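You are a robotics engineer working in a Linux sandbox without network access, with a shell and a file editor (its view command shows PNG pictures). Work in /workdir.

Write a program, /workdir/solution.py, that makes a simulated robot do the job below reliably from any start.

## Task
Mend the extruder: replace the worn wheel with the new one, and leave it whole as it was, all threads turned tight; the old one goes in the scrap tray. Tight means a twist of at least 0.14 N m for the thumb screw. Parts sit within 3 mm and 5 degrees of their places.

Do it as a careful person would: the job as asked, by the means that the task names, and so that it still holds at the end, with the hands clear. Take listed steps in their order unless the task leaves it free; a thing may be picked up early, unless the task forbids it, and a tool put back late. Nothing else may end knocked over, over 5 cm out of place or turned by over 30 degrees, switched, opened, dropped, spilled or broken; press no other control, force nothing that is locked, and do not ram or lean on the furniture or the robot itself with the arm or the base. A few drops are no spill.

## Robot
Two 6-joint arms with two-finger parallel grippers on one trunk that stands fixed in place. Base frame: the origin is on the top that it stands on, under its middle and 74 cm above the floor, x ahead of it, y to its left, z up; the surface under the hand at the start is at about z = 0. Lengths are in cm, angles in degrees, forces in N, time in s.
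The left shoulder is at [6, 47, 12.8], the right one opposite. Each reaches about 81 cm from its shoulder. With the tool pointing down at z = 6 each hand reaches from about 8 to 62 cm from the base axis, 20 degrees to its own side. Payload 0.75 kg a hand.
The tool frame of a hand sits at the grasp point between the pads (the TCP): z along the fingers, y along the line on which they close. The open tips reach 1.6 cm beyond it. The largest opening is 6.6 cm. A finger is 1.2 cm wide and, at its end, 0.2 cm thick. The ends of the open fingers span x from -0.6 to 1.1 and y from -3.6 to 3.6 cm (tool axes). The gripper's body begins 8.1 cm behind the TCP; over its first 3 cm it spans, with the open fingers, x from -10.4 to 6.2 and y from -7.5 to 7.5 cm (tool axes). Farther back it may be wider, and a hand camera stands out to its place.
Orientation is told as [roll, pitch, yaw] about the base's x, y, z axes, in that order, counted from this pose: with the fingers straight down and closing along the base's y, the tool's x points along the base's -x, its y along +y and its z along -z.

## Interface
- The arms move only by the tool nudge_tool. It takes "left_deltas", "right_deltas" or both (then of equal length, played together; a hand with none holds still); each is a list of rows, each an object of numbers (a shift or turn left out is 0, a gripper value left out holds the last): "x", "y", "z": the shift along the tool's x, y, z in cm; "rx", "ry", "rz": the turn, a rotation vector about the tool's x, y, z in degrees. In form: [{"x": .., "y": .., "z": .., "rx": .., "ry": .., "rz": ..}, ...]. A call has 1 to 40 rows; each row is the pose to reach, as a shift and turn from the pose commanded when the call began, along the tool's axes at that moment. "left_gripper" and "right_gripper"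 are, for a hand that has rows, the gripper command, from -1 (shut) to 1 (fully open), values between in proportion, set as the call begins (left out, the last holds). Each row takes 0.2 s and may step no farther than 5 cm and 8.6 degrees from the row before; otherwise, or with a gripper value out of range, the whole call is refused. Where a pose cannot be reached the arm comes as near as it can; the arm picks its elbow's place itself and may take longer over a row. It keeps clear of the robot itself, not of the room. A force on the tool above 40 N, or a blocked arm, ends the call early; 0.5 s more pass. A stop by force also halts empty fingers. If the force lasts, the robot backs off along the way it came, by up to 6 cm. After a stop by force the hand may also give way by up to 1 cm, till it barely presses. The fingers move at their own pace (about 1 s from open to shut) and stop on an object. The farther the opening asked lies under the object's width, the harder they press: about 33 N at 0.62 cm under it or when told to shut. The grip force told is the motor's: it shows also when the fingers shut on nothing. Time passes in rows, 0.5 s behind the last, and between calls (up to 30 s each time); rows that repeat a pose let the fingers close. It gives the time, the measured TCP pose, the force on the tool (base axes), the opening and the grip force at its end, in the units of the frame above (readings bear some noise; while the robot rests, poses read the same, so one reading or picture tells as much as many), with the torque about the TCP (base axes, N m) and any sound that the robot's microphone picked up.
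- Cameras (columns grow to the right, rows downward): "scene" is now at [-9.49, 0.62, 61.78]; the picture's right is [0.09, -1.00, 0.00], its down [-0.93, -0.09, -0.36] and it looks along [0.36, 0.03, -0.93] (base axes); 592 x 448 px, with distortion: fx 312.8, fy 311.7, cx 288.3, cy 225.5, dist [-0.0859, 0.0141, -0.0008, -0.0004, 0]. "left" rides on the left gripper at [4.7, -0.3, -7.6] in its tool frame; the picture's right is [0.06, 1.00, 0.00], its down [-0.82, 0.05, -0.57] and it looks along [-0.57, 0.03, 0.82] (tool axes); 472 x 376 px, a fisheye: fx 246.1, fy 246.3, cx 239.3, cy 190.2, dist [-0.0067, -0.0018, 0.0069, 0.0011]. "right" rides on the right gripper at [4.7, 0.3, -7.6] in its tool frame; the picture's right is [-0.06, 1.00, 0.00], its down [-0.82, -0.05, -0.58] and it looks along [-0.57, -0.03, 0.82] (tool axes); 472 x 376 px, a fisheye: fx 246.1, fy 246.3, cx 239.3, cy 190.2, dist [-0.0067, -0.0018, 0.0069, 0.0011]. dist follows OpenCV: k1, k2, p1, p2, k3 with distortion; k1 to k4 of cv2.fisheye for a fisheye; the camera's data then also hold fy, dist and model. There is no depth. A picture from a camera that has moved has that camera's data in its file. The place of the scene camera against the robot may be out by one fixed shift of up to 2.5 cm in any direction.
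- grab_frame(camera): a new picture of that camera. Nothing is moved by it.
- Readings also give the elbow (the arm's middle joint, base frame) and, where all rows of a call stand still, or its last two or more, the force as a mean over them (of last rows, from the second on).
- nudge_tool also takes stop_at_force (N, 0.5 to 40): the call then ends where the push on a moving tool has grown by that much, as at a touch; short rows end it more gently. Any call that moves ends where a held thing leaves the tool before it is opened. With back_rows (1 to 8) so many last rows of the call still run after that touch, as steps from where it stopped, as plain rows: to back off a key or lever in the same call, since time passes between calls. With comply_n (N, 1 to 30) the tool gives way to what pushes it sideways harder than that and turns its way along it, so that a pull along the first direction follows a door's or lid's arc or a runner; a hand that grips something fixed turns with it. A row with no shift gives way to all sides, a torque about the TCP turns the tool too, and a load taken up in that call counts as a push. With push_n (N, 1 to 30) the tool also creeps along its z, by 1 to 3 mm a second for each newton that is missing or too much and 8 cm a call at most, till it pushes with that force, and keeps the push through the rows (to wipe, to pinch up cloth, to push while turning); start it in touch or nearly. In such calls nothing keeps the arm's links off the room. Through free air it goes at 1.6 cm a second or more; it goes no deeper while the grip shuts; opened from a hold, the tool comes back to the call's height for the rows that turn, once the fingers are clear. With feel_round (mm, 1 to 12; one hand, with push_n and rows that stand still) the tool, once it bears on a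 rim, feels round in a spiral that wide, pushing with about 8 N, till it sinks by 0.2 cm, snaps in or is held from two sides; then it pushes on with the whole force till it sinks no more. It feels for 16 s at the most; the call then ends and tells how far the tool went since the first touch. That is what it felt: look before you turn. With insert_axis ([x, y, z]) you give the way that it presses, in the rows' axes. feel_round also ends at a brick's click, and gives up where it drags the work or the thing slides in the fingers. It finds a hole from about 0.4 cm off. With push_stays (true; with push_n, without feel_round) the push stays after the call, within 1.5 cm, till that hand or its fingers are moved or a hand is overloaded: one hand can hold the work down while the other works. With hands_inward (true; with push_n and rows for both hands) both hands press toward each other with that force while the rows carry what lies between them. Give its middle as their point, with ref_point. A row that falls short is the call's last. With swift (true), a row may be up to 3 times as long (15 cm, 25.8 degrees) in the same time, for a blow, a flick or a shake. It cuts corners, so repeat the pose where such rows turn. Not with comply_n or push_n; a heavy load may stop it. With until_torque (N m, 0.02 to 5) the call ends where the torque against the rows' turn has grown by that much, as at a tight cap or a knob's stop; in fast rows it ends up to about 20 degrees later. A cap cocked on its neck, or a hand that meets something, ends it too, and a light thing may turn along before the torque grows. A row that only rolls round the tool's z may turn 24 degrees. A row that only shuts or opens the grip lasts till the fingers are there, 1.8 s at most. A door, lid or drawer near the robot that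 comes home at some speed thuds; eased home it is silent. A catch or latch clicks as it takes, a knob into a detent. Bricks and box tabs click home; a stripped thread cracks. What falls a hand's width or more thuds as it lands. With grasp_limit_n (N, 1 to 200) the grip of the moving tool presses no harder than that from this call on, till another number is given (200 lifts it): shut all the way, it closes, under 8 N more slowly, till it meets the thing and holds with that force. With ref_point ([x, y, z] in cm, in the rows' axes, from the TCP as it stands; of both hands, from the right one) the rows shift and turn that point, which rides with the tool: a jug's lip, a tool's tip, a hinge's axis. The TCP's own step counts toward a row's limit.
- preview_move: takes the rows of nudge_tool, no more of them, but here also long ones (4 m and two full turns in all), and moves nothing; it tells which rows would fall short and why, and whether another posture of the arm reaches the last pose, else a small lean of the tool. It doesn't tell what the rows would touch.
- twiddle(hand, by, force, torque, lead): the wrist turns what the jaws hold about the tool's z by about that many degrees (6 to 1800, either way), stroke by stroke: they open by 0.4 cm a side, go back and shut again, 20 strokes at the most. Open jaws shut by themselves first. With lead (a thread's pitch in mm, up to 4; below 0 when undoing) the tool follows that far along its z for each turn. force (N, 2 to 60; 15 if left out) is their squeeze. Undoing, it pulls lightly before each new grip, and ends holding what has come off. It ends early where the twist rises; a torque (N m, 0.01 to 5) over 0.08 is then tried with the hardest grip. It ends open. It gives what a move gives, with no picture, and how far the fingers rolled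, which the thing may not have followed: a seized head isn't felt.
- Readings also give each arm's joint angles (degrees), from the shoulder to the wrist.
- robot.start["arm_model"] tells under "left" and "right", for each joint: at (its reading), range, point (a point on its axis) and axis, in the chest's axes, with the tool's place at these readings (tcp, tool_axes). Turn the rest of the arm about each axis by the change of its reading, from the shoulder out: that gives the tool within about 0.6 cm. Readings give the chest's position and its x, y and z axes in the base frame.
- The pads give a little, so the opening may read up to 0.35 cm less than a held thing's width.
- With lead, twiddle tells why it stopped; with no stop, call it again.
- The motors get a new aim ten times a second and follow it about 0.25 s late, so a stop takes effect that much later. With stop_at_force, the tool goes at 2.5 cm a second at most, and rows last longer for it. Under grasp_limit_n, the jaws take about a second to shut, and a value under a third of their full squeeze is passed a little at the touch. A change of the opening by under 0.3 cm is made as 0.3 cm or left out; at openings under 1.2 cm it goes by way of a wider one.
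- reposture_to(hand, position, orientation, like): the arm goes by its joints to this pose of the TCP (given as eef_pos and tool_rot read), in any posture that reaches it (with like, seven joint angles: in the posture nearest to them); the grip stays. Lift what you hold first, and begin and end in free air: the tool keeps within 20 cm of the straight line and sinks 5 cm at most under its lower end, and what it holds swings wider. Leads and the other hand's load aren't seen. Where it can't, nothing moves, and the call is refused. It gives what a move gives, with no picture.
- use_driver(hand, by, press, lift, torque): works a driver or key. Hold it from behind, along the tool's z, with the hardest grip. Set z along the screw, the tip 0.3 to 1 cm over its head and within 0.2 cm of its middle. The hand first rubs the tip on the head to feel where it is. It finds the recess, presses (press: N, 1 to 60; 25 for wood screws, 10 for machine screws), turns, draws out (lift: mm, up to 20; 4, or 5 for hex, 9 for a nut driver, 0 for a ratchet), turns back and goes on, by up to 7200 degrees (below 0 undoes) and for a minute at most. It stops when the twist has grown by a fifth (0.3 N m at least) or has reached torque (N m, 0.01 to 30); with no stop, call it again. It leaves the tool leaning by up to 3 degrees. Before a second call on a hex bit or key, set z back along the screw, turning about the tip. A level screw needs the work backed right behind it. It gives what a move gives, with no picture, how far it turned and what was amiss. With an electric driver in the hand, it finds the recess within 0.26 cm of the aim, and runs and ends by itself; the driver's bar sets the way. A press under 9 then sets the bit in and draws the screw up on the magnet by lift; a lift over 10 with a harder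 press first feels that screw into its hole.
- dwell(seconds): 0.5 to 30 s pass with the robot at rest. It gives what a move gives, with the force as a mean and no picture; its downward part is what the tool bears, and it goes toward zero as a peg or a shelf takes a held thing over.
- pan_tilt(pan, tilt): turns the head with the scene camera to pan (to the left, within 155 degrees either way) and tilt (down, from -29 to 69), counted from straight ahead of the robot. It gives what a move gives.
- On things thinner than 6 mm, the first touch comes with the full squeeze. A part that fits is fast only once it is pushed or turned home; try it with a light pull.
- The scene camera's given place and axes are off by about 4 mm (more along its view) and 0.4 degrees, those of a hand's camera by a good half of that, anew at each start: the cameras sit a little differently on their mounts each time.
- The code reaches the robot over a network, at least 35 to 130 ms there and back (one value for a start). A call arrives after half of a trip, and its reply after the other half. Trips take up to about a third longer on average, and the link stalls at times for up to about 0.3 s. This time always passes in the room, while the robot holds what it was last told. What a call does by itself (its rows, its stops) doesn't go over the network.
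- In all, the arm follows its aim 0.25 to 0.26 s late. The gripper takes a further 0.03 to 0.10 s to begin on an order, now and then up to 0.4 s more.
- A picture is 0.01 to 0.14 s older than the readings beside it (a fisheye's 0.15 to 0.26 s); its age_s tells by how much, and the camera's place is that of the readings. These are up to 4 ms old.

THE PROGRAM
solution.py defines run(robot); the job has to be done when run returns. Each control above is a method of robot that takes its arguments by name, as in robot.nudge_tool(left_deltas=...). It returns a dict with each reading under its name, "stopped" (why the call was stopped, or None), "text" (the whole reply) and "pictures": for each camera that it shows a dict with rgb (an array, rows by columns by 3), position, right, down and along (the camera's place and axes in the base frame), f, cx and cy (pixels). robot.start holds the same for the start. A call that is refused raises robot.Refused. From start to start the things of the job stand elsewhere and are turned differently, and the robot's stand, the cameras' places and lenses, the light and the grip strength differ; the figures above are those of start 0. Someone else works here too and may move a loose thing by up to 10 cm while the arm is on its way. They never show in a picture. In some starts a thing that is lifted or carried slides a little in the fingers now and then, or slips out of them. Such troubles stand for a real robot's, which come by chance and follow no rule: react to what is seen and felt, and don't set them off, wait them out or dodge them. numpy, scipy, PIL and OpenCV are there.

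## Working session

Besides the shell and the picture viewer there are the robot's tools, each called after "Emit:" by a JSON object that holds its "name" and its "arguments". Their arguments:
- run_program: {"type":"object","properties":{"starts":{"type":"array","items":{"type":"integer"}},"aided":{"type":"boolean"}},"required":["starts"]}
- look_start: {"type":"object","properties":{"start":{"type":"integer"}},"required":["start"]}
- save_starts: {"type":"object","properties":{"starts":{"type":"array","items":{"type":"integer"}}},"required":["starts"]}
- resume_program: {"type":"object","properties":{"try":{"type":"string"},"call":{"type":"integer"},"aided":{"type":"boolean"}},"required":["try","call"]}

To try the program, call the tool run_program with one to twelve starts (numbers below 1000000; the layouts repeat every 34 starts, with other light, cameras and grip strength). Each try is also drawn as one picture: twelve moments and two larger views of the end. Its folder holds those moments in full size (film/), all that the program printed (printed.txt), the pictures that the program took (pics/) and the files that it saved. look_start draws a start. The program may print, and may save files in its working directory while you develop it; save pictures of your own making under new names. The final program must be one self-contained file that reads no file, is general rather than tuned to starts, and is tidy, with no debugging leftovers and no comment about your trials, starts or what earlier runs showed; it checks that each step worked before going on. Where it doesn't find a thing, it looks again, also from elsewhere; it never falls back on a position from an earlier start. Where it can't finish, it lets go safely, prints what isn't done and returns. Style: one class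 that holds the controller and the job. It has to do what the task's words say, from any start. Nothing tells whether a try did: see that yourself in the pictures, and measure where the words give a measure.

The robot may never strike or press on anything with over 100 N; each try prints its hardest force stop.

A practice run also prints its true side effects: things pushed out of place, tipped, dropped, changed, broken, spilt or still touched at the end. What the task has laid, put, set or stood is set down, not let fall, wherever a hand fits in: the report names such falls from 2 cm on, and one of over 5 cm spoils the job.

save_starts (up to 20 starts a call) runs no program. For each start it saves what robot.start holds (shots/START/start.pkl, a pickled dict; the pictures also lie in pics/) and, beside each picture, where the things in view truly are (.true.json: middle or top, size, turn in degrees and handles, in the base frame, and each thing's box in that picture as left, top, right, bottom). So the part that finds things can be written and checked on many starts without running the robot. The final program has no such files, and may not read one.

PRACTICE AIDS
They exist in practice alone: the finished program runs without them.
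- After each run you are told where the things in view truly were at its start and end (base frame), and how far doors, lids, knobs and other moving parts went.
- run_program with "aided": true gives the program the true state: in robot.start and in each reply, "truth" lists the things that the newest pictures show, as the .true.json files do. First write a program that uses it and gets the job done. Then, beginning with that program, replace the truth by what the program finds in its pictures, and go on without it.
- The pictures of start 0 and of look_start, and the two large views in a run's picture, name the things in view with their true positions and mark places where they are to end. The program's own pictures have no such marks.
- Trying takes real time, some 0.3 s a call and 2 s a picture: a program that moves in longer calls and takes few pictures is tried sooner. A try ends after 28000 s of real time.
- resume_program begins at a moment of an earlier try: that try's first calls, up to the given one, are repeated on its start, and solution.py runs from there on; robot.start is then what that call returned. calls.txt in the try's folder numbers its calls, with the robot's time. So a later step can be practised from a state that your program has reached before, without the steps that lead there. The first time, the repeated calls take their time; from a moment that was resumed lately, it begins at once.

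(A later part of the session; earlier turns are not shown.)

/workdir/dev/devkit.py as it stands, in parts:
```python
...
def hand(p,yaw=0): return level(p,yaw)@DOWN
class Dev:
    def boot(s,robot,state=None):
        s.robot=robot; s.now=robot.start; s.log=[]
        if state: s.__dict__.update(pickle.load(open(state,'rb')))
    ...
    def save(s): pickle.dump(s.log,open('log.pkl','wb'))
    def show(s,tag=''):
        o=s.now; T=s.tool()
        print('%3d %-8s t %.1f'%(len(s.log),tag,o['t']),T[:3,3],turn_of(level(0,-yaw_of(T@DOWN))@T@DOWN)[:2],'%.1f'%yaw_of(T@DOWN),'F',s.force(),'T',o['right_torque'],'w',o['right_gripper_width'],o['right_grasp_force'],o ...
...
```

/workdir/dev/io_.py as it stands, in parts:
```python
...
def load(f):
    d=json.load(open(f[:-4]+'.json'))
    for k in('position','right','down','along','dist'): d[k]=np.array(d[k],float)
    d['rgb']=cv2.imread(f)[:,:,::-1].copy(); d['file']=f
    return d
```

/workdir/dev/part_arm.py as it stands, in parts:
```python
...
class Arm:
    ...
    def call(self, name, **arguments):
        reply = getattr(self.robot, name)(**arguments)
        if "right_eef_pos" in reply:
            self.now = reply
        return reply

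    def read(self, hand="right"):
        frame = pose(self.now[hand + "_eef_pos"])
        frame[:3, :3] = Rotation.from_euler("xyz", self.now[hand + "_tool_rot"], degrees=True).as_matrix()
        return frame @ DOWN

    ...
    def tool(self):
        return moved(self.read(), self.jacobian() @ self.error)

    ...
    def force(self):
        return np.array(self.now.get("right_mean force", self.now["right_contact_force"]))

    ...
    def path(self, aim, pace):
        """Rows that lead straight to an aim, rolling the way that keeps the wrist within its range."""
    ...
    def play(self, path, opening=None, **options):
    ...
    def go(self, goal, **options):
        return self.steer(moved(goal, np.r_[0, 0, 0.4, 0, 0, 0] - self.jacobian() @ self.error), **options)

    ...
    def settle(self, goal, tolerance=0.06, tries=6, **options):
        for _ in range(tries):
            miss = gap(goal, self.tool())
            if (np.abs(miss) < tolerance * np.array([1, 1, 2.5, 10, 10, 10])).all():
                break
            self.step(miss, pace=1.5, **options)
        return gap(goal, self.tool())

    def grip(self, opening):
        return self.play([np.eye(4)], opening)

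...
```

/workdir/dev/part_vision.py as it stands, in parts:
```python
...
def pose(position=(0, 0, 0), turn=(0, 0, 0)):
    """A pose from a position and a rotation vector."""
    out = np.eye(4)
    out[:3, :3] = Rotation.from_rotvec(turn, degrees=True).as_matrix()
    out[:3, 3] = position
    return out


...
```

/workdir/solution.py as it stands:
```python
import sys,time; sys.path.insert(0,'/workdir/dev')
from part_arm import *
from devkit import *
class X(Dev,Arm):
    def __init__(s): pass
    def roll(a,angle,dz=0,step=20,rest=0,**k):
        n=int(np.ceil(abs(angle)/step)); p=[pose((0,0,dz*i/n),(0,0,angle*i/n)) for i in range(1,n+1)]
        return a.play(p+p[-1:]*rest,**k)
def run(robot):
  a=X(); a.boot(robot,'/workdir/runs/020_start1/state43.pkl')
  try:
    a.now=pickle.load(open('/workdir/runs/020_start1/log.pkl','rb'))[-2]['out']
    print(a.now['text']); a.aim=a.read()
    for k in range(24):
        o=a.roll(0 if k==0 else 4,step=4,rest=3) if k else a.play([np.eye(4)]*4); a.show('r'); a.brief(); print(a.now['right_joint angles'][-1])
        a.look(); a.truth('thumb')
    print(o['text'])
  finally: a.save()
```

Emit:
{"name": "resume_program", "arguments": {"try": "020_start1", "call": 513, "aided": true}}

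```text
start 1: the program ran to its end; ended at 661 s after 48 calls; force stops 0; side effects: ex screw1 is still touched; picture: runs/021_start1/film.png
truly, at the start (base frame, cm): new wheel middle [5.5, -21.0, 0.8], turned 63.0 degrees; reduction gear middle [12.0, -6.0, 7.8], turned -90.0 degrees; extruder bridge middle [12.0, -6.0, 9.1], turned -90.0 degrees; thumb screw middle [12.0, -1.4, 9.6], turned -90.0 degrees; thumb screw middle [12.0, -10.6, 9.6], turned -90.0 degrees; scrap top [16.5, 5.8, 0.4], turned 177.0 degrees; leaflet middle [42.1, -32.0, 13.3], turned 90.0 degrees; screw block middle [18.0, -24.0, 0.9], turned -90.0 degrees; leaflet middle [41.5, 16.1, 13.3], turned -84.0 degrees
truly, at the end (base frame, cm): reduction gear middle [12.0, -6.0, 7.8], turned -76.0 degrees; extruder bridge middle [12.0, -6.0, 9.1], turned -90.0 degrees; thumb screw middle [12.0, -1.4, 9.9], turned -151.0 degrees; thumb screw middle [12.0, -10.6, 9.6], turned 126.0 degrees; worn wheel middle [15.9, 5.8, 1.2], turned -92.0 degrees; scrap top [16.5, 5.8, 0.4], turned 177.0 degrees; screw block middle [18.0, -24.0, 0.9], turned -90.0 degrees; scrap tray middle [16.5, 5.8, 1.3], turned 177.0 degrees; leaflet middle [41.5, 16.1, 13.3], turned -84.0 degrees; leaflet middle [42.1, -32.0, 13.3], turned 90.0 degrees
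11.31] [-0.24 -0.07] 146.6 F [-0.48  1.26 -0.01] T [0.04, -0.05, 0.19] w 1.84 32.9 
    TXT []
-67.7
    TRUTH [('thumb screw', [12.0, -1.4, 9.9], -151.0, 0), ('thumb screw', [12.0, -10.6, 9.6], 129.0, 0)]
 37 r        t 653.0 [ 11.92 -10.55  11.31] [-0.29 -0.17] 142.5 F [-0.23  1.22  0.09] T [0.14, -0.1, 0.13] w 1.85 31.7 
    TXT []
-63.6
    TRUTH [('thumb screw', [12.0, -1.4, 9.9], -151.0, 0), ('thumb screw', [12.0, -10.6, 9.6], 128.0, 0)]
 39 r        t 654.5 [ 11.92 -10.55  11.31] [-0.21 -0.17] 138.9 F [-0.13  1.22  0.32] T [0.09, -0.06, 0.2] w 1.84 32.6 
    TXT []
-60.0
    TRUTH [('thumb screw', [12.0, -1.4, 9.9], -151.0, 0), ('thumb screw', [12.0, -10.6, 9.6], 128.0, 0)]
 41 r        t 656.1 [ 11.93 -10.55  11.31] [-0.24 -0.19] 135.0 F [ 0.01  0.86 -0.21] T [-0.05, 0.1, 0.21] w 1.85 33.1 
    TXT []
-56.1
    TRUTH [('thumb screw', [12.0, -1.4, 9.9], -151.0, 0), ('thumb screw', [12.0, -10.6, 9.6], 127.0, 0)]
 43 r        t 657.6 [ 11.93 -10.56  11.31] [-0.16 -0.14] 131.0 F [-0.57 -0.83  0.04] T [0.08, -0.04, 0.23] w 1.84 33.2 
    TXT []
-52.1
    TRUTH [('thumb screw', [12.0, -1.4, 9.9], -151.0, 0), ('thumb screw', [12.0, -10.6, 9.6], 127.0, 0)]
 45 r        t 659.1 [ 11.94 -10.56  11.31] [-0.19 -0.2 ] 126.8 F [-0.41  1.14  0.  ] T [0.06, 0.01, 0.19] w 1.85 32.9 
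    TXT []
-47.9
    TRUTH [('thumb screw', [12.0, -1.4, 9.9], -151.0, 0), ('thumb screw', [12.0, -10.6, 9.6], 126.0, 0)]
 47 r        t 660.6 [ 11.94 -10.56  11.31] [-0.22 -0.2 ] 122.3 F [ 0.31 -0.52  0.29] T [-0.04, 0.19, 0.13] w 1.84 33.4 
    TXT []
-43.4
    TRUTH [('thumb screw', [12.0, -1.4, 9.9], -151.0, 0), ('thumb screw', [12.0, -10.6, 9.6], 126.0, 0)]
t: 660.6
left_eef_pos: [39.64, 46.9, 24.82]
left_tool_rot: [0.1, 0.6, 0.0]
left_contact_force: [-0.5, 0.0, 0.8]
left_mean force: [-0.35, -0.34, 0.14]
left_torque: [-0.02, 0.0, 0.0]
left_gripper_width: 6.61
left_grasp_force: 0.0
left_joint angles: [0.2, -3.9, 0.0, 90.7, -0.1, 93.8, 0.1]
left_elbow: [9.9, 46.99, 43.1]
right_eef_pos: [11.64, -10.93, 11.74]
right_tool_rot: [2.4, -3.0, 120.9]
right_contact_force: [-0.5, -1.5, 0.4]
right_mean force: [0.31, -0.52, 0.29]
right_torque: [-0.04, 0.19, 0.13]
right_gripper_width: 1.84
right_grasp_force: 33.4
right_joint angles: [79.0, 4.3, 0.0, 106.3, 4.0, 68.8, -43.4]
right_elbow: [7.58, -38.91, 42.3]
right joints allow a turn about the tool's z of: [210.0, -130.0]
chest position: [-0.0, 0.02, 12.8]
chest axes: [[1.0, 0.0, 0.0], [0.0, 1.0, 0.0], [0.0, 0.0, 1.0]]
head pan, tilt: [2.3, 68.8]
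```

```bash
cd /workdir; cat runs/021_start1/printed.txt | grep -v 'TXT \[\]' | sed -e "s/('thumb screw', \[12.0, -1.4, 9.9\], -151.0, 0), //"
```

```text
t: 624.1
left_eef_pos: [39.64, 46.9, 24.82]
left_tool_rot: [0.1, 0.6, 0.0]
left_contact_force: [0.6, -0.2, -0.4]
left_torque: [0.03, 0.01, 0.0]
left_gripper_width: 6.61
left_grasp_force: 0.1
left_joint angles: [0.2, -3.9, 0.0, 90.7, -0.1, 93.8, 0.1]
left_elbow: [9.9, 46.99, 43.1]
right_eef_pos: [11.65, -10.97, 11.73]
right_tool_rot: [-2.9, -2.4, -149.1]
right_contact_force: [-0.8, -1.0, 3.5]
right_torque: [-0.15, 0.08, -0.18]
right_gripper_width: 1.85
right_grasp_force: 33.3
right_joint angles: [79.1, 4.2, 0.0, 106.4, 3.9, 68.7, -133.3]
right_elbow: [7.49, -39.0, 42.29]
right joints allow a turn about the tool's z of: [310.0, -40.0]
chest position: [-0.0, 0.02, 12.8]
chest axes: [[1.0, 0.0, 0.0], [0.0, 1.0, 0.0], [0.0, 0.0, 1.0]]
head pan, tilt: [2.3, 68.8]
stopped in row 4 (right hand): the torque grew by the amount asked; the commanded pose is now the measured one
  1 r        t 625.6 [ 11.95 -10.59  11.32] [-0.17  0.28] -146.8 F [-0.29 -0.27  0.26] T [-0.03, -0.06, -0.05] w 1.85 33.4 
-134.2
    TRUTH [('thumb screw', [12.0, -10.6, 9.6], 146.0, 0)]
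  3 r        t 627.2 [ 11.95 -10.59  11.31] [-0.18  0.3 ] -149.3 F [-0.68  0.6   2.1 ] T [-0.2, -0.1, 0.13] w 1.85 32.9 
-131.8
    TRUTH [('thumb screw', [12.0, -10.6, 9.6], 144.0, 0)]
  5 r        t 628.7 [ 11.95 -10.59  11.31] [-0.2  0.2] -153.7 F [-0.6  -1.31  0.05] T [0.22, 0.0, 0.13] w 1.85 32.9 
-127.3
    TRUTH [('thumb screw', [12.0, -10.6, 9.6], 142.0, 0)]
  7 r        t 630.2 [ 11.96 -10.59  11.31] [-0.2   0.26] -157.7 F [0.74 1.77 5.62] T [-0.27, -0.07, 0.13] w 1.85 33.6 
-123.3
    TRUTH [('thumb screw', [12.0, -10.6, 9.6], 142.0, 0)]
  9 r        t 631.7 [ 11.94 -10.59  11.31] [-0.22  0.22] -161.7 F [-0.34 -0.64  0.45] T [0.1, -0.03, 0.12] w 1.84 33.4 
-119.4
    TRUTH [('thumb screw', [12.0, -10.6, 9.6], 141.0, 0)]
 11 r        t 633.3 [ 11.94 -10.59  11.31] [-0.24  0.15] -165.5 F [-1.1  -1.07 -0.06] T [0.21, -0.06, 0.16] w 1.84 33.2 
-115.5
    TRUTH [('thumb screw', [12.0, -10.6, 9.6], 139.0, 0)]
 13 r        t 634.8 [ 11.93 -10.59  11.31] [-0.16  0.17] -169.3 F [-0.54 -0.18 -0.65] T [0.2, -0.04, 0.21] w 1.85 32.9 
-111.7
    TRUTH [('thumb screw', [12.0, -10.6, 9.6], 137.0, 0)]
 15 r        t 636.3 [ 11.93 -10.59  11.31] [-0.21  0.17] -173.3 F [-0.51  1.24  0.94] T [-0.27, -0.03, 0.29] w 1.85 33.0 
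-107.8
    TRUTH [('thumb screw', [12.0, -10.6, 9.6], 135.0, 0)]
 17 r        t 637.8 [ 11.94 -10.59  11.31] [-0.26  0.16] -177.2 F [0.28 0.21 3.13] T [-0.24, -0.04, 0.24] w 1.84 33.4 
-103.8
    TRUTH [('thumb screw', [12.0, -10.6, 9.6], 133.0, 0)]
 19 r        t 639.4 [ 11.92 -10.59  11.31] [-0.22  0.13] 178.7 F [-0.37  0.44  1.22] T [-0.16, -0.02, 0.2] w 1.85 32.6 
-99.7
    TRUTH [('thumb screw', [12.0, -10.6, 9.6], 132.0, 0)]
 21 r        t 640.9 [ 11.92 -10.58  11.31] [-0.29  0.08] 174.6 F [-0.51 -0.21  0.33] T [0.01, -0.04, 0.16] w 1.85 33.0 
-95.7
    TRUTH [('thumb screw', [12.0, -10.6, 9.6], 132.0, 0)]
 23 r        t 642.4 [ 11.92 -10.58  11.31] [-0.27  0.02] 170.4 F [-0.47  0.76  1.35] T [-0.25, -0.05, 0.14] w 1.85 33.1 
-91.5
    TRUTH [('thumb screw', [12.0, -10.6, 9.6], 132.0, 0)]
 25 r        t 643.9 [ 11.92 -10.58  11.31] [-0.32  0.03] 166.7 F [-0.93 -1.33 -0.08] T [0.17, -0.06, 0.17] w 1.85 32.9 
-87.6
    TRUTH [('thumb screw', [12.0, -10.6, 9.6], 131.0, 0)]
 27 r        t 645.4 [ 11.92 -10.57  11.31] [-0.28  0.03] 162.8 F [-0.55  0.54  0.2 ] T [0.07, -0.08, 0.22] w 1.84 32.9 
-83.7
    TRUTH [('thumb screw', [12.0, -10.6, 9.6], 131.0, 0)]
 29 r        t 647.0 [ 11.92 -10.57  11.31] [-0.34  0.01] 159.0 F [-0.27  1.32  0.26] T [0.17, -0.1, 0.23] w 1.85 33.0 
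-80.0
    TRUTH [('thumb screw', [12.0, -10.6, 9.6], 130.0, 0)]
 31 r        t 648.5 [ 11.92 -10.57  11.31] [-0.31 -0.03] 154.9 F [-0.55  1.9   0.2 ] T [-0.1, 0.06, 0.22] w 1.84 33.1 
-75.9
    TRUTH [('thumb screw', [12.0, -10.6, 9.6], 129.0, 0)]
 33 r        t 650.0 [ 11.91 -10.56  11.31] [-0.29 -0.1 ] 150.5 F [ 0.06  2.32 -0.14] T [0.02, 0.0, 0.17] w 1.85 33.1 
-71.5
    TRUTH [('thumb screw', [12.0, -10.6, 9.6], 129.0, 0)]
 35 r        t 651.5 [ 11.91 -10.56  11.31] [-0.24 -0.07] 146.6 F [-0.48  1.26 -0.01] T [0.04, -0.05, 0.19] w 1.84 32.9 
-67.7
    TRUTH [('thumb screw', [12.0, -10.6, 9.6], 129.0, 0)]
 37 r        t 653.0 [ 11.92 -10.55  11.31] [-0.29 -0.17] 142.5 F [-0.23  1.22  0.09] T [0.14, -0.1, 0.13] w 1.85 31.7 
-63.6
    TRUTH [('thumb screw', [12.0, -10.6, 9.6], 128.0, 0)]
 39 r        t 654.5 [ 11.92 -10.55  11.31] [-0.21 -0.17] 138.9 F [-0.13  1.22  0.32] T [0.09, -0.06, 0.2] w 1.84 32.6 
-60.0
    TRUTH [('thumb screw', [12.0, -10.6, 9.6], 128.0, 0)]
 41 r        t 656.1 [ 11.93 -10.55  11.31] [-0.24 -0.19] 135.0 F [ 0.01  0.86 -0.21] T [-0.05, 0.1, 0.21] w 1.85 33.1 
-56.1
    TRUTH [('thumb screw', [12.0, -10.6, 9.6], 127.0, 0)]
 43 r        t 657.6 [ 11.93 -10.56  11.31] [-0.16 -0.14] 131.0 F [-0.57 -0.83  0.04] T [0.08, -0.04, 0.23] w 1.84 33.2 
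-52.1
    TRUTH [('thumb screw', [12.0, -10.6, 9.6], 127.0, 0)]
 45 r        t 659.1 [ 11.94 -10.56  11.31] [-0.19 -0.2 ] 126.8 F [-0.41  1.14  0.  ] T [0.06, 0.01, 0.19] w 1.85 32.9 
-47.9
    TRUTH [('thumb screw', [12.0, -10.6, 9.6], 126.0, 0)]
 47 r        t 660.6 [ 11.94 -10.56  11.31] [-0.22 -0.2 ] 122.3 F [ 0.31 -0.52  0.29] T [-0.04, 0.19, 0.13] w 1.84 33.4 
-43.4
    TRUTH [('thumb screw', [12.0, -10.6, 9.6], 126.0, 0)]
t: 660.6
left_eef_pos: [39.64, 46.9, 24.82]
left_tool_rot: [0.1, 0.6, 0.0]
left_contact_force: [-0.5, 0.0, 0.8]
left_mean force: [-0.35, -0.34, 0.14]
left_torque: [-0.02, 0.0, 0.0]
left_gripper_width: 6.61
left_grasp_force: 0.0
left_joint angles: [0.2, -3.9, 0.0, 90.7, -0.1, 93.8, 0.1]
left_elbow: [9.9, 46.99, 43.1]
right_eef_pos: [11.64, -10.93, 11.74]
right_tool_rot: [2.4, -3.0, 120.9]
right_contact_force: [-0.5, -1.5, 0.4]
right_mean force: [0.31, -0.52, 0.29]
right_torque: [-0.04, 0.19, 0.13]
right_gripper_width: 1.84
right_grasp_force: 33.4
right_joint angles: [79.0, 4.3, 0.0, 106.3, 4.0, 68.8, -43.4]
right_elbow: [7.58, -38.91, 42.3]
right joints allow a turn about the tool's z of: [210.0, -130.0]
chest position: [-0.0, 0.02, 12.8]
chest axes: [[1.0, 0.0, 0.0], [0.0, 1.0, 0.0], [0.0, 0.0, 1.0]]
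head pan, tilt: [2.3, 68.8]
```

```bash
cd /workdir; head -30 runs/007_start1/printed.txt | cut -c1-200; echo; cat runs/006_start1/solution.py; cat runs/006_start1/printed.txt | cut -c1-220 | head -60
```

```text
back t 22.2 [11.17, -10.89, 11.71] [-3.1, 2.0, -60.8] F [-0.1, 2.1, -1.7] T [0.08, 0.03, -0.01] w 3.6 0.0 None
  loc 2 [ 11.23 -10.88  11.33] [ -0.74   0.26 -56.67] err [ 0.06  0.01 -0.38] [-0.26 -2.92  4.08] 0.73 109
shut t 23.6 [11.53, -10.74, 11.69] [-2.4, 2.1, -61.2] F [3.79, 7.38, -1.85] T [-0.01, -0.1, 0.03] w 1.85 32.7 None
r t 24.4 [11.49, -10.76, 11.7] [-2.1, 2.5, -51.6] F [2.8, 4.3, -3.9] T [0.23, -0.12, -0.01] w 1.85 32.4 None
r t 25.2 [11.47, -10.8, 11.74] [-1.8, 2.9, -41.5] F [1.7, 4.3, -2.3] T [0.16, -0.19, 0.0] w 1.85 33.5 None
r t 26.0 [11.44, -10.84, 11.74] [-1.4, 3.2, -31.6] F [1.2, 3.2, -0.5] T [0.28, -0.21, -0.03] w 1.85 32.9 None
rolled t 29.4 [11.77, -10.76, 11.81] [-3.0, -0.9, -122.3] F [4.8, 8.6, -9.9] T [0.09, -0.04, 0.03] w 1.85 33.4 None
  TXT ['t: 29.4', "right joints allow a turn about the tool's z of: [330.0, -10.0]"]
  loc 8 [ 11.81 -10.34  11.47] [  -0.5     0.66 -122.75] err [ 0.04  0.42 -0.34] [-0.03 -2.95 -0.45] 0.64 110
  TRUTH [([12.0, -1.4, 9.6], -90.0, 0), ([12.0, -10.6, 9.7], -152.0, 0)]
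back t 34.1 [11.26, -10.86, 11.86] [-2.9, 2.2, -60.7] F [1.0, 1.0, -0.1] T [0.02, -0.03, 0.01] w 3.04 0.2 None
shut t 35.2 [11.57, -10.87, 11.87] [-2.4, 1.9, -61.1] F [2.54, 2.53, -1.63] T [0.11, -0.02, 0.01] w 1.84 33.0 None
rolled t 38.8 [11.69, -10.86, 11.93] [-3.0, -1.2, -122.2] F [3.7, 4.0, -1.8] T [-0.03, -0.1, -0.05] w 1.84 32.7 None
  TXT ['t: 38.8', "right joints allow a turn about the tool's z of: [330.0, -10.0]"]
  loc 13 [ 11.71 -10.47  11.56] [  -0.41    0.5  -122.2 ] err [ 0.02  0.39 -0.37] [ 0.06 -3.1   0.02] 0.66 116
  TRUTH [([12.0, -1.4, 9.6], -90.0, 0), ([12.0, -10.6, 9.7], 138.0, 0)]
back t 43.5 [11.23, -10.91, 11.99] [-3.0, 2.1, -60.9] F [0.1, 1.2, -1.3] T [0.05, 0.04, -0.04] w 3.04 0.1 None
shut t 44.7 [11.55, -10.83, 11.99] [-2.4, 2.1, -61.4] F [3.07, 4.76, -0.62] T [-0.14, 0.04, 0.02] w 1.85 33.1 None
rolled t 48.3 [11.74, -10.83, 12.05] [-3.1, -1.0, -122.2] F [4.5, 6.3, -11.2] T [0.12, 0.04, -0.05] w 1.85 33.0 None
  TXT ['t: 48.3', "right joints allow a turn about the tool's z of: [330.0, -10.0]"]
  loc 18 [ 11.77 -10.4   11.72] [  -0.53    0.58 -122.82] err [ 0.03  0.43 -0.33] [-0.04 -3.01 -0.61] 0.66 117
  TRUTH [([12.0, -1.4, 9.6], -90.0, 0), ([12.0, -10.6, 9.8], 73.0, 0)]
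back t 53.1 [11.17, -10.93, 12.09] [-3.0, 2.2, -60.3] F [0.1, -0.3, -0.8] T [0.07, -0.06, 0.04] w 3.04 0.0 None
shut t 54.5 [11.59, -10.89, 12.11] [-2.4, 2.0, -61.3] F [1.49, 1.66, -0.57] T [0.03, -0.05, 0.0] w 1.84 32.8 None
rolled t 58.3 [11.69, -10.9, 12.21] [-3.1, -1.1, -121.9] F [2.9, 1.2, -3.1] T [0.15, -0.08, -0.04] w 1.84 33.0 None
  TXT ['t: 58.3', "right joints allow a turn about the tool's z of: [330.0, -10.0]"]
  loc 23 [ 11.97 -10.28  12.4 ] [  -1.7    -0.36 -121.07] err [0.28 0.62 0.19] [-0.11 -1.58  0.85] 0.77 137
  TRUTH [([12.0, -1.4, 9.6], -90.0, 0), ([12.0, -10.6, 9.9], 4.0, 0)]
back t 63.1 [11.22, -10.87, 12.26] [-2.9, 2.3, -60.3] F [-0.8, 2.0, -1.2] T [0.09, -0.05, -0.02] w 3.04 0.1 None
shut t 64.1 [11.54, -10.84, 12.24] [-2.4, 2.3, -61.1] F [2.54, 4.49, -0.66] T [-0.02, -0.01, 0.06] w 1.84 32.9 None

import sys,time; sys.path.insert(0,'/workdir/dev')
from ctl import *
def brief(o): print('  TXT',[l for l in o['text'].split('\n') if not l.startswith(('left','chest','head','right_'))])
def run(robot):
  a=C(robot)
  try:
    a.go(P([25,-30,32])); a.repo(P([14,-12,26]))
    a.go(P([12,-8,18],[0,0,90])); a.locate(30)
    a.move(P([12,-10.6,14],[0,0,90]),right_gripper=0.1); a.servo(P([12,-10.6,14],[0,0,90])); a.locate()
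    a.servo(P([12,-10.6,11.5],[0,0,90])); a.locate(); a.servo(P([12,-10.6,11.5],[0,0,90]))
    a.state()
    a.grip(0); a.show('shut'); a.locate(); a.truth('thumb screw')
    for i in range(4):
        o=a.call('twiddle',hand='right',by=-720,force=30,lead=-0.8); brief(o); a.show('tw'); a.locate(); a.truth('thumb screw')
        if o['right_grasp_force']>5: break
    a.state()
    a.rel([0,0,3]); a.show('up'); a.locate(); a.truth('thumb screw')
  finally: a.save()
  loc 4 [12.87 -7.49 17.67] [-3.55  1.66 90.32] err [ 0.7   0.64 -0.15] [-0.96 -3.75  0.7 ] 0.68 275
  servo 1 [-0.01 -0.04 -0.02] [-0.15 -0.45 -0.14]
  loc 7 [ 12.01 -10.94  13.87] [ 0.59 -0.81 90.7 ] err [ 0.7   0.26 -0.3 ] [-0.29 -3.61  1.24] 0.71 245
  servo 4 [-0.   -0.12  0.05] [-0.05 -0.09 -0.05]
  loc 13 [ 12.03 -10.45  11.42] [ 0.12 -0.   90.26] err [ 0.73  0.29 -0.33] [-0.33 -3.57  1.45] 0.69 225
  servo 4 [0.13 0.05 0.18] [ 0.32 -0.22 -0.54]
STATE 18
shut t 21.2 [11.64, -10.99, 11.64] [3.1, 0.0, 88.7] F [2.95, 3.17, -2.2] T [-0.03, -0.07, 0.03] w 1.85 33.2 None
  loc 20 [ 12.36 -10.68  11.35] [-0.5   0.33 90.11] err [ 0.72  0.31 -0.29] [-0.37 -3.6   1.42] 0.79 199
  TRUTH [([12.0, -1.4, 9.6], -90.0, 0), ([12.0, -10.6, 9.6], -90.0, 0)]
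  TXT ['t: 117.0', 'fingers rolled: -320.0', 'strokes: 4', 'stopped: the grip shut on nothing']
tw t 117.0 [14.01, -11.43, 11.25] [0.4, 4.0, -23.0] F [-0.21, -0.9, -0.22] T [0.08, -0.08, 0.0] w 0.0 26.0 the grip shut on nothing
  loc 22 [ 14.15 -11.    11.32] [ -1.34  -0.75 -22.02] err [0.14 0.43 0.07] [-3.43 -3.72  1.03] 0.69 141
  TRUTH [([12.0, -1.4, 9.6], -90.0, 0), ([12.0, -10.6, 9.7], -123.0, 0)]
STATE 22
up t 118.4 [14.15, -11.51, 12.93] [-1.3, 3.7, -22.9] F [-0.19, 0.16, -2.23] T [0.1, 0.04, -0.03] w 0.0 25.5 None
  loc 24 [ 14.43 -11.23  12.74] [ -2.19   0.04 -21.49] err [ 0.28  0.28 -0.19] [-2.21 -3.05  1.44] 0.77 167
  TRUTH [([12.0, -1.4, 9.6], -90.0, 0), ([12.0, -10.6, 9.7], -123.0, 0)]
```

```bash
cd /workdir; cat > solution.py <<'EOF'
import sys,time; sys.path.insert(0,'/workdir/dev')
from part_arm import *
from devkit import *
class X(Dev,Arm):
    def __init__(s): pass
    def roll(a,angle,dz=0,step=20,rest=0,**k):
        n=int(np.ceil(abs(angle)/step)); p=[pose((0,0,dz*i/n),(0,0,angle*i/n)) for i in range(1,n+1)]
        return a.play(p+p[-1:]*rest,**k)
def run(robot):
  a=X(); a.boot(robot,'/workdir/runs/020_start1/state43.pkl')
  def yaw():
    o=a.call('grab_frame',camera='right'); return [t['yaw'] for t in o['truth'] if 'thumb' in t['name'] and t['centre'][1]<-6]
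  try:
    a.now=pickle.load(open('/workdir/runs/020_start1/log.pkl','rb'))[-2]['out']
    a.aim=a.read()
    a.grip(3.2); a.aim=a.read()
    q=[]
    for k in range(6): a.roll(4,step=4,rest=3); q.append((a.now['right_joint angles'][-1]-4*(k+1),a.now['right_torque'][2]))
    for k in range(6): a.roll(-4,step=4,rest=3); q.append((a.now['right_joint angles'][-1]-4*(5-k),a.now['right_torque'][2]))
    print(np.array(q).T)
    for z in (11.35,11.15):
      for lim,step in ((.15,3),(.17,3),(.19,3),(.21,3),(.24,3),(.21,12),(.24,12),(.28,12),(.28,22)):
        a.go(hand((12,-10.6,z),200)); a.settle(hand((12,-10.6,z),200),tolerance=.08,tries=3); a.grip(0)
        y0=a.now['right_joint angles'][-1]
        o=a.roll(90,step=step,until_torque=lim)
        print(z,lim,step,'rolled %.1f'%(o['right_joint angles'][-1]-y0),a.tool()[:3,3],a.force(),o['right_torque'],yaw(),(o['stopped'] or '')[:50],[l for l in o['text'].split('\n') if 'sound' in l or 'heard' in l])
        if o['stopped']: a.aim=a.read()
        a.grip(3.2)
  finally: a.save()
EOF
```

```text
(no output)
```

Emit:
{"name": "resume_program", "arguments": {"try": "020_start1", "call": 513, "aided": true}}

```text
start 1: the program ran to its end; ended at 786 s after 135 calls; force stops 0; side effects: none; picture: runs/022_start1/film.png
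truly, at the start (base frame, cm): new wheel middle [5.5, -21.0, 0.8], turned 63.0 degrees; reduction gear middle [12.0, -6.0, 7.8], turned -90.0 degrees; extruder bridge middle [12.0, -6.0, 9.1], turned -90.0 degrees; thumb screw middle [12.0, -1.4, 9.6], turned -90.0 degrees; thumb screw middle [12.0, -10.6, 9.6], turned -90.0 degrees; scrap top [16.5, 5.8, 0.4], turned 177.0 degrees; leaflet middle [42.1, -32.0, 13.3], turned 90.0 degrees; screw block middle [18.0, -24.0, 0.9], turned -90.0 degrees; leaflet middle [41.5, 16.1, 13.3], turned -84.0 degrees
truly, at the end (base frame, cm): reduction gear middle [12.0, -6.0, 7.8], turned -76.0 degrees; extruder bridge middle [12.0, -6.0, 9.1], turned -90.0 degrees; thumb screw middle [12.0, -1.4, 9.9], turned -151.0 degrees; thumb screw middle [12.0, -10.6, 9.6], turned 97.0 degrees; worn wheel middle [15.9, 5.8, 1.2], turned -92.0 degrees; scrap top [16.5, 5.8, 0.4], turned 177.0 degrees; screw block middle [18.0, -24.0, 0.9], turned -90.0 degrees; scrap tray middle [16.5, 5.8, 1.3], turned 177.0 degrees; leaflet middle [41.5, 16.1, 13.3], turned -84.0 degrees; leaflet middle [42.1, -32.0, 13.3], turned 90.0 degrees
]]
11.35 0.15 3 rolled 5.9 [ 12.04 -10.57  11.45] [ 0.2 -1.  -0.5] [-0.03, -0.07, -0.17] [140.0] stopped in row 3 (right hand): the torque grew by  []
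11.35 0.17 3 rolled 4.2 [ 12.04 -10.57  11.49] [-0.3 -0.2 -0.9] [-0.11, -0.07, -0.2] [140.0] stopped in row 3 (right hand): the torque grew by  []
11.35 0.19 3 rolled 5.2 [ 12.06 -10.57  11.43] [-0.1  0.   0.7] [-0.07, -0.06, -0.19] [140.0] stopped in row 3 (right hand): the torque grew by  []
11.35 0.21 3 rolled 5.8 [ 12.01 -10.59  11.48] [-0.3 -0.6 -0.5] [-0.05, -0.12, -0.18] [140.0] stopped in row 3 (right hand): the torque grew by  []
11.35 0.24 3 rolled 89.0 [ 12.34 -11.58  11.31] [ -0.2 -21.2  14.6] [-0.26, 0.14, 0.15] [132.0]  []
11.35 0.21 12 rolled 16.9 [ 12.42 -10.56  11.48] [2.8 3.8 0. ] [-0.19, -0.04, -0.24] [132.0] stopped in row 3 (right hand): the torque grew by  []
11.35 0.24 12 rolled 17.3 [ 12.06 -10.58  11.43] [ 0.1 -1.3  0.9] [-0.07, -0.04, -0.21] [132.0] stopped in row 3 (right hand): the torque grew by  []
11.35 0.28 12 rolled 40.9 [ 12.09 -10.64  11.43] [-0.4  1.2  0.6] [0.03, 0.07, -0.21] [132.0] stopped in row 5 (right hand): the torque grew by  []
11.35 0.28 22 rolled 88.5 [ 11.98 -10.66  11.36] [-0.2  0.4  2.1] [0.18, -0.09, 0.29] [130.0]  []
11.15 0.15 3 rolled 34.5 [ 11.94 -10.62  11.04] [-0.2 -0.3 -0.6] [0.0, 0.02, -0.09] [96.0] stopped in row 13 (right hand): the torque grew by []
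11.15 0.17 3 rolled 4.4 [ 12.03 -10.57  11.17] [ 0.1 -1.6 -3.4] [0.0, -0.09, -0.22] [96.0] stopped in row 3 (right hand): the torque grew by  []
11.15 0.19 3 rolled 4.2 [ 11.9  -10.61  11.22] [-0.6 -2.   0.4] [0.01, -0.04, -0.24] [96.0] stopped in row 3 (right hand): the torque grew by  []
11.15 0.21 3 rolled 3.9 [ 11.91 -10.6   11.21] [-0.8 -1.9  4.5] [0.03, -0.04, -0.2] [97.0] stopped in row 3 (right hand): the torque grew by  []
11.15 0.24 3 rolled 5.2 [ 11.97 -10.59  11.21] [-0.5 -0.2  0.5] [-0.07, -0.08, -0.15] [97.0] stopped in row 3 (right hand): the torque grew by  []
11.15 0.21 12 rolled 6.6 [ 12.11 -10.55  11.27] [-0.3  2.   0.2] [-0.08, 0.0, -0.19] [97.0] stopped in row 3 (right hand): the torque grew by  []
11.15 0.24 12 rolled 6.6 [ 11.99 -10.58  11.23] [-0.2  1.3 -0.6] [-0.05, 0.01, -0.14] [97.0] stopped in row 3 (right hand): the torque grew by  []
11.15 0.28 12 rolled 89.7 [ 12.42 -11.73  11.24] [ -0.4 -28.2   8.5] [0.06, 0.07, 0.08] [97.0]  []
11.15 0.28 22 rolled 52.1 [ 11.9  -10.59  11.13] [1.9 1.3 0.3] [-0.1, 0.06, -0.2] [97.0] stopped in row 5 (right hand): the torque grew by  []
```

```bash
cd /workdir; head -12 runs/022_start1/printed.txt; python3 - <<'EOF'
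import pickle,numpy as np
L=pickle.load(open('runs/022_start1/log.pkl','rb'))
for i,l in enumerate(L):
    o=l['out']
    if 'right_eef_pos' not in o: continue
    ex=[t for t in o['text'].split('\n') if not t.startswith(('left','chest','head','right_','t:','right joints'))]
    if 'until_torque' in l['args'] or l['args'].get('right_gripper')==-1:
        print(i,o['t'],l['args'].get('until_torque'),o['right_eef_pos'],o['right_joint angles'][-1],o['right_torque'],o['right_contact_force'],o['right_gripper_width'],o['right_grasp_force'],[e[:40] for e in ex])
print(set(k for l in L for k in l['out']))
EOF
```

```text
[[-135.2  -135.   -134.6  -134.8  -134.9  -135.   -134.1  -134.4  -134.6  -134.6  -134.3  -134.6 ]
 [   0.02    0.05   -0.02    0.01    0.01    0.02   -0.02    0.01    0.01    0.02   -0.01   -0.03]]
11.35 0.15 3 rolled 5.9 [ 12.04 -10.57  11.45] [ 0.2 -1.  -0.5] [-0.03, -0.07, -0.17] [140.0] stopped in row 3 (right hand): the torque grew by  []
11.35 0.17 3 rolled 4.2 [ 12.04 -10.57  11.49] [-0.3 -0.2 -0.9] [-0.11, -0.07, -0.2] [140.0] stopped in row 3 (right hand): the torque grew by  []
11.35 0.19 3 rolled 5.2 [ 12.06 -10.57  11.43] [-0.1  0.   0.7] [-0.07, -0.06, -0.19] [140.0] stopped in row 3 (right hand): the torque grew by  []
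11.35 0.21 3 rolled 5.8 [ 12.01 -10.59  11.48] [-0.3 -0.6 -0.5] [-0.05, -0.12, -0.18] [140.0] stopped in row 3 (right hand): the torque grew by  []
11.35 0.24 3 rolled 89.0 [ 12.34 -11.58  11.31] [ -0.2 -21.2  14.6] [-0.26, 0.14, 0.15] [132.0]  []
11.35 0.21 12 rolled 16.9 [ 12.42 -10.56  11.48] [2.8 3.8 0. ] [-0.19, -0.04, -0.24] [132.0] stopped in row 3 (right hand): the torque grew by  []
11.35 0.24 12 rolled 17.3 [ 12.06 -10.58  11.43] [ 0.1 -1.3  0.9] [-0.07, -0.04, -0.21] [132.0] stopped in row 3 (right hand): the torque grew by  []
11.35 0.28 12 rolled 40.9 [ 12.09 -10.64  11.43] [-0.4  1.2  0.6] [0.03, 0.07, -0.21] [132.0] stopped in row 5 (right hand): the torque grew by  []
11.35 0.28 22 rolled 88.5 [ 11.98 -10.66  11.36] [-0.2  0.4  2.1] [0.18, -0.09, 0.29] [130.0]  []
11.15 0.15 3 rolled 34.5 [ 11.94 -10.62  11.04] [-0.2 -0.3 -0.6] [0.0, 0.02, -0.09] [96.0] stopped in row 13 (right hand): the torque grew by []
15 645.3 None [11.73, -10.94, 11.88] -121.2 [0.05, -0.07, 0.02] [-0.4, 1.1, 4.3] 1.85 33.0 []
16 646.8 0.15 [11.74, -10.94, 11.88] -115.3 [-0.03, -0.07, -0.17] [0.2, -1.0, -0.5] 1.85 32.8 ['stopped in row 3 (right hand): the torqu']
21 651.1 None [11.71, -10.94, 11.92] -121.7 [-0.1, 0.06, 0.02] [0.2, 1.2, 5.4] 1.85 32.8 []
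22 652.3 0.17 [11.74, -10.94, 11.92] -117.5 [-0.11, -0.07, -0.2] [-0.3, -0.2, -0.9] 1.85 33.1 ['stopped in row 3 (right hand): the torqu']
28 657.4 None [11.73, -10.95, 11.87] -121.3 [0.12, -0.01, 0.04] [-0.6, -0.6, 3.9] 1.85 33.5 []
29 658.7 0.19 [11.76, -10.94, 11.86] -116.1 [-0.07, -0.06, -0.19] [-0.1, 0.0, 0.7] 1.85 33.4 ['stopped in row 3 (right hand): the torqu']
34 663.0 None [11.68, -10.95, 11.91] -121.5 [-0.05, 0.12, 0.05] [0.8, -0.2, 3.9] 1.85 32.7 []
35 664.4 0.21 [11.71, -10.96, 11.91] -115.7 [-0.05, -0.12, -0.18] [-0.3, -0.6, -0.5] 1.85 32.5 ['stopped in row 3 (right hand): the torqu']
42 670.7 None [11.73, -10.93, 11.8] -121.4 [-0.02, -0.09, 0.09] [-0.4, -2.9, 4.1] 1.85 33.0 []
43 682.9 0.24 [11.99, -11.94, 11.72] -32.4 [-0.26, 0.14, 0.15] [-0.2, -21.2, 14.6] 1.39 32.9 []
48 689.5 None [11.74, -10.93, 11.91] -121.5 [0.05, 0.04, 0.02] [-0.4, -5.5, -0.6] 1.85 32.7 []
49 690.8 0.21 [12.12, -10.93, 11.9] -104.6 [-0.19, -0.04, -0.24] [2.8, 3.8, 0.0] 1.78 33.3 ['stopped in row 3 (right hand): the torqu']
54 695.3 None [11.66, -10.96, 11.9] -121.8 [-0.35, -0.11, -0.01] [-0.7, 1.8, 5.7] 1.85 33.2 []
55 696.6 0.24 [11.76, -10.95, 11.86] -104.5 [-0.07, -0.04, -0.21] [0.1, -1.3, 0.9] 1.84 33.6 ['stopped in row 3 (right hand): the torqu']
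60 701.1 None [11.67, -10.97, 11.87] -121.8 [0.11, 0.13, -0.01] [1.4, 0.4, 1.3] 1.85 32.5 []
61 703.4 0.28 [11.78, -11.01, 11.85] -80.9 [0.03, 0.07, -0.21] [-0.4, 1.2, 0.6] 1.85 33.2 ['stopped in row 5 (right hand): the torqu']
67 709.7 None [11.65, -10.96, 11.8] -121.0 [-0.21, -0.07, 0.06] [0.1, 4.6, 2.9] 1.85 32.9 []
68 712.2 0.28 [11.68, -11.03, 11.79] -32.5 [0.18, -0.09, 0.29] [-0.2, 0.4, 2.1] 1.84 32.7 []
74 719.8 None [11.66, -10.98, 11.51] -121.1 [0.09, -0.07, -0.04] [-0.2, 1.9, 0.7] 1.84 33.2 []
75 725.7 0.15 [11.65, -10.99, 11.46] -86.6 [0.0, 0.02, -0.09] [-0.2, -0.3, -0.6] 1.84 32.8 ['stopped in row 13 (right hand): the torq']
81 731.7 None [11.73, -10.93, 11.61] -121.2 [-0.04, -0.02, 0.11] [0.4, 0.8, 3.9] 1.85 32.4 []
82 733.0 0.17 [11.73, -10.94, 11.6] -116.8 [0.0, -0.09, -0.22] [0.1, -1.6, -3.4] 1.85 33.5 ['stopped in row 3 (right hand): the torqu']
89 739.1 None [11.68, -10.97, 11.64] -121.4 [0.08, 0.0, 0.04] [1.0, 1.7, 0.5] 1.85 33.0 []
90 740.3 0.19 [11.6, -10.98, 11.65] -117.2 [0.01, -0.04, -0.24] [-0.6, -2.0, 0.4] 1.85 33.3 ['stopped in row 3 (right hand): the torqu']
96 745.7 None [11.62, -10.96, 11.65] -121.4 [-0.15, -0.05, 0.03] [-0.2, 4.0, 4.4] 1.85 32.3 []
97 746.9 0.21 [11.61, -10.96, 11.64] -117.5 [0.03, -0.04, -0.2] [-0.8, -1.9, 4.5] 1.85 32.5 ['stopped in row 3 (right hand): the torqu']
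104 753.2 None [11.69, -10.94, 11.65] -120.7 [-0.05, 0.0, 0.03] [-0.4, 4.5, 4.5] 1.85 33.0 []
105 754.6 0.24 [11.67, -10.95, 11.64] -115.5 [-0.07, -0.08, -0.15] [-0.5, -0.2, 0.5] 1.85 33.2 ['stopped in row 3 (right hand): the torqu']
110 758.7 None [11.74, -10.93, 11.66] -121.4 [-0.03, 0.1, -0.03] [1.3, 3.5, 2.5] 1.85 33.6 []
111 759.8 0.21 [11.81, -10.92, 11.69] -114.8 [-0.08, 0.0, -0.19] [-0.3, 2.0, 0.2] 1.85 33.1 ['stopped in row 3 (right hand): the torqu']
118 765.9 None [11.7, -10.94, 11.65] -120.9 [-0.04, 0.08, -0.03] [-0.2, 2.8, 2.6] 1.85 32.7 []
119 766.9 0.24 [11.69, -10.95, 11.65] -114.3 [-0.05, 0.01, -0.14] [-0.2, 1.3, -0.6] 1.85 33.6 ['stopped in row 3 (right hand): the torqu']
124 771.3 None [11.78, -10.93, 11.7] -121.5 [-0.14, 0.04, -0.01] [0.0, 3.1, 2.9] 1.85 32.7 []
125 775.1 0.28 [12.06, -12.1, 11.64] -31.8 [0.06, 0.07, 0.08] [-0.4, -28.2, 8.5] 1.13 32.6 []
131 782.6 None [11.7, -10.96, 11.57] -121.1 [0.08, 0.04, -0.01] [-0.1, 0.8, 3.7] 1.85 32.9 []
132 784.5 0.28 [11.6, -10.96, 11.56] -69.0 [-0.1, 0.06, -0.2] [1.9, 1.3, 0.3] 1.84 33.0 ['stopped in row 5 (right hand): the torqu']
{'right_contact_force', 'chest axes', 'truth', 'left_eef_pos', 'taken', "right joints allow a turn about the tool's z of", 'left_mean force', 'chest position', 'right_grasp_force', 'left_tool_rot', 'left_elbow', 'text', 'right_joint angles', 'right_elbow', 't', 'left_contact_force', 'stopped', 'right_tool_rot', 'left_joint angles', 'right_torque', 'stopped in row 5 (right hand)', 'right_mean force', 'left_grasp_force', 'right_eef_pos', 'left_gripper_width', 'left_torque', 'stopped in row 3 (right hand)', 'head pan, tilt', 'stopped in row 13 (right hand)', 'right_gripper_width'}
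```

```bash
cd /workdir; sed -n 503,513p runs/020_start1/calls.txt; cat > solution.py <<'EOF'
import sys,time; sys.path.insert(0,'/workdir/dev')
from part_arm import *
from devkit import *
class X(Dev,Arm):
    def __init__(s): pass
    def roll(a,angle,dz=0,step=20,rest=0,**k):
        n=int(np.ceil(abs(angle)/step)); p=[pose((0,0,dz*i/n),(0,0,angle*i/n)) for i in range(1,n+1)]
        return a.play(p+p[-1:]*rest,**k)
def run(robot):
  a=X(); a.boot(robot,'/workdir/runs/020_start1/state43.pkl')
  def yaw():
    o=a.call('grab_frame',camera='right'); return [(t['yaw'],t['centre'][2]) for t in o['truth'] if 'thumb' in t['name'] and t['centre'][1]<-6]
  try:
    L=pickle.load(open('/workdir/runs/020_start1/log.pkl','rb'))
    a.aim=L[40]['cmd']
    print(a.settle(hand((11.97,-10.6,11.1),235),tolerance=.05,tries=5)); a.grip(0); a.show('shut')
    q0=a.now['right_joint angles'][-1]
    for k in range(1,50):
        o=a.roll(3,step=3); T=o['right_torque'][2]
        print(3*k,'lag %.1f'%(q0+3*k-o['right_joint angles'][-1]),'T',T,yaw(),a.tool()[:3,3],a.force(),o['right_gripper_width'],[t for t in o['text'].split('\n') if not t.startswith(('left','chest','head','right_','t:','right joints'))])
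        if abs(a.force()[:2]).max()>15: break
  finally: a.save()
EOF
```

```text
503 605.6 s grab_frame
504 606.7 s nudge_tool
505 610.4 s nudge_tool
506 611.4 s nudge_tool
507 617.0 s nudge_tool
508 617.1 s grab_frame
509 618.1 s nudge_tool
510 621.7 s nudge_tool
511 622.7 s nudge_tool
512 624.1 s nudge_tool
513 624.2 s grab_frame
```

Emit:
{"name": "resume_program", "arguments": {"try": "020_start1", "call": 510, "aided": true}}

```text
start 1: the program ran to its end; ended at 670 s after 101 calls; force stops 0; side effects: ex cover is still touched; ex screw1 is still touched; picture: runs/023_start1/film.png
truly, at the start (base frame, cm): new wheel middle [5.5, -21.0, 0.8], turned 63.0 degrees; reduction gear middle [12.0, -6.0, 7.8], turned -90.0 degrees; extruder bridge middle [12.0, -6.0, 9.1], turned -90.0 degrees; thumb screw middle [12.0, -1.4, 9.6], turned -90.0 degrees; thumb screw middle [12.0, -10.6, 9.6], turned -90.0 degrees; scrap top [16.5, 5.8, 0.4], turned 177.0 degrees; leaflet middle [42.1, -32.0, 13.3], turned 90.0 degrees; screw block middle [18.0, -24.0, 0.9], turned -90.0 degrees; leaflet middle [41.5, 16.1, 13.3], turned -84.0 degrees
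truly, at the end (base frame, cm): reduction gear middle [12.0, -6.0, 7.8], turned -76.0 degrees; extruder bridge middle [12.0, -6.0, 9.1], turned -90.0 degrees; thumb screw middle [12.0, -1.4, 9.9], turned -151.0 degrees; thumb screw middle [12.0, -10.6, 9.6], turned 36.0 degrees; worn wheel middle [15.9, 5.8, 1.2], turned -92.0 degrees; scrap top [16.5, 5.8, 0.4], turned 177.0 degrees; screw block middle [18.0, -24.0, 0.9], turned -90.0 degrees; scrap tray middle [16.5, 5.8, 1.3], turned 177.0 degrees; leaflet middle [41.5, 16.1, 13.3], turned -84.0 degrees; leaflet middle [42.1, -32.0, 13.3], turned 90.0 degrees
]
57 lag 1.8 T 0.31 [(114.0, 9.6)] [ 12.01 -10.58  11.04] [-1.6 -3.3  9.8] 1.84 []
60 lag 1.7 T 0.18 [(111.0, 9.6)] [ 12.   -10.58  11.04] [-2.  -3.2  8.4] 1.84 []
63 lag 1.8 T 0.27 [(109.0, 9.6)] [ 11.99 -10.58  11.04] [-2.2 -5.4  6.8] 1.84 []
66 lag 1.5 T 0.26 [(106.0, 9.6)] [ 11.99 -10.57  11.04] [-1.7 -7.2  8.6] 1.84 []
69 lag 1.6 T 0.3 [(103.0, 9.6)] [ 11.98 -10.56  11.04] [-2.3 -7.3  9.2] 1.84 []
72 lag 1.6 T 0.3 [(101.0, 9.6)] [ 11.97 -10.57  11.04] [-2.  -6.7  8. ] 1.84 []
75 lag 1.7 T 0.28 [(99.0, 9.6)] [ 11.96 -10.57  11.04] [-2.5 -5.8  8.2] 1.84 []
78 lag 1.3 T 0.25 [(97.0, 9.6)] [ 11.94 -10.56  11.06] [-2.1 -7.4  8.7] 1.85 []
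81 lag 1.4 T 0.22 [(94.0, 9.6)] [ 11.94 -10.55  11.06] [-2.3 -6.   7.1] 1.85 []
84 lag 1.6 T 0.23 [(92.0, 9.6)] [ 11.93 -10.55  11.06] [-3.3 -6.2  6.7] 1.85 []
87 lag 1.6 T 0.31 [(90.0, 9.6)] [ 11.93 -10.55  11.06] [-1.2 -5.1  8. ] 1.85 []
90 lag 1.6 T 0.25 [(87.0, 9.6)] [ 11.92 -10.54  11.06] [-2.7 -5.6  8.1] 1.85 []
93 lag 1.8 T 0.33 [(85.0, 9.6)] [ 11.92 -10.54  11.06] [-1.4 -2.5  9.5] 1.85 []
96 lag 1.7 T 0.25 [(82.0, 9.6)] [ 11.91 -10.53  11.06] [-0.8 -4.7  3.6] 1.85 []
99 lag 1.6 T 0.22 [(80.0, 9.6)] [ 11.91 -10.52  11.06] [-1.9 -4.5  3.4] 1.85 []
102 lag 1.4 T 0.28 [(78.0, 9.6)] [ 11.89 -10.5   11.06] [-0.8 -4.  10. ] 1.85 []
105 lag 1.6 T 0.31 [(76.0, 9.6)] [ 11.88 -10.51  11.05] [-1.8 -4.4  3.9] 1.85 []
108 lag 1.5 T 0.3 [(73.0, 9.6)] [ 11.88 -10.49  11.05] [-1.4 -3.8  3.4] 1.85 []
111 lag 1.6 T 0.32 [(71.0, 9.6)] [ 11.88 -10.48  11.05] [-1.2 -3.6  4.8] 1.85 []
114 lag 1.6 T 0.27 [(68.0, 9.6)] [ 11.88 -10.48  11.05] [-1.4 -3.8  3.4] 1.85 []
117 lag 1.8 T 0.26 [(65.0, 9.6)] [ 11.89 -10.47  11.05] [-2.3 -5.4  3.7] 1.85 []
120 lag 1.7 T 0.3 [(62.0, 9.6)] [ 11.9  -10.48  11.04] [-1.6 -2.2  3.1] 1.85 []
123 lag 1.9 T 0.31 [(59.0, 9.6)] [ 11.9  -10.48  11.04] [-1.6 -1.2  3.3] 1.85 []
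126 lag 1.8 T 0.34 [(56.0, 9.6)] [ 11.91 -10.47  11.04] [-1.9 -2.4  3.4] 1.85 []
129 lag 2.2 T 0.31 [(54.0, 9.6)] [ 11.91 -10.47  11.04] [-2.9 -2.8  4.3] 1.85 []
132 lag 1.9 T 0.29 [(51.0, 9.6)] [ 11.92 -10.47  11.04] [-0.2 -2.4  5.5] 1.85 []
135 lag 1.9 T 0.33 [(48.0, 9.6)] [ 11.93 -10.46  11.03] [-0.3 -2.1  3.6] 1.85 []
138 lag 1.9 T 0.35 [(45.0, 9.6)] [ 11.93 -10.46  11.03] [-1.7 -3.   4.9] 1.85 []
141 lag 2.0 T 0.29 [(42.0, 9.6)] [ 11.94 -10.46  11.04] [ 0.  -2.2  4.5] 1.85 []
144 lag 2.0 T 0.34 [(39.0, 9.6)] [ 11.95 -10.45  11.04] [-1.4 -1.5  4.3] 1.85 []
147 lag 2.0 T 0.32 [(36.0, 9.6)] [ 11.95 -10.45  11.04] [-1.9 -1.1  5.3] 1.85 []
```

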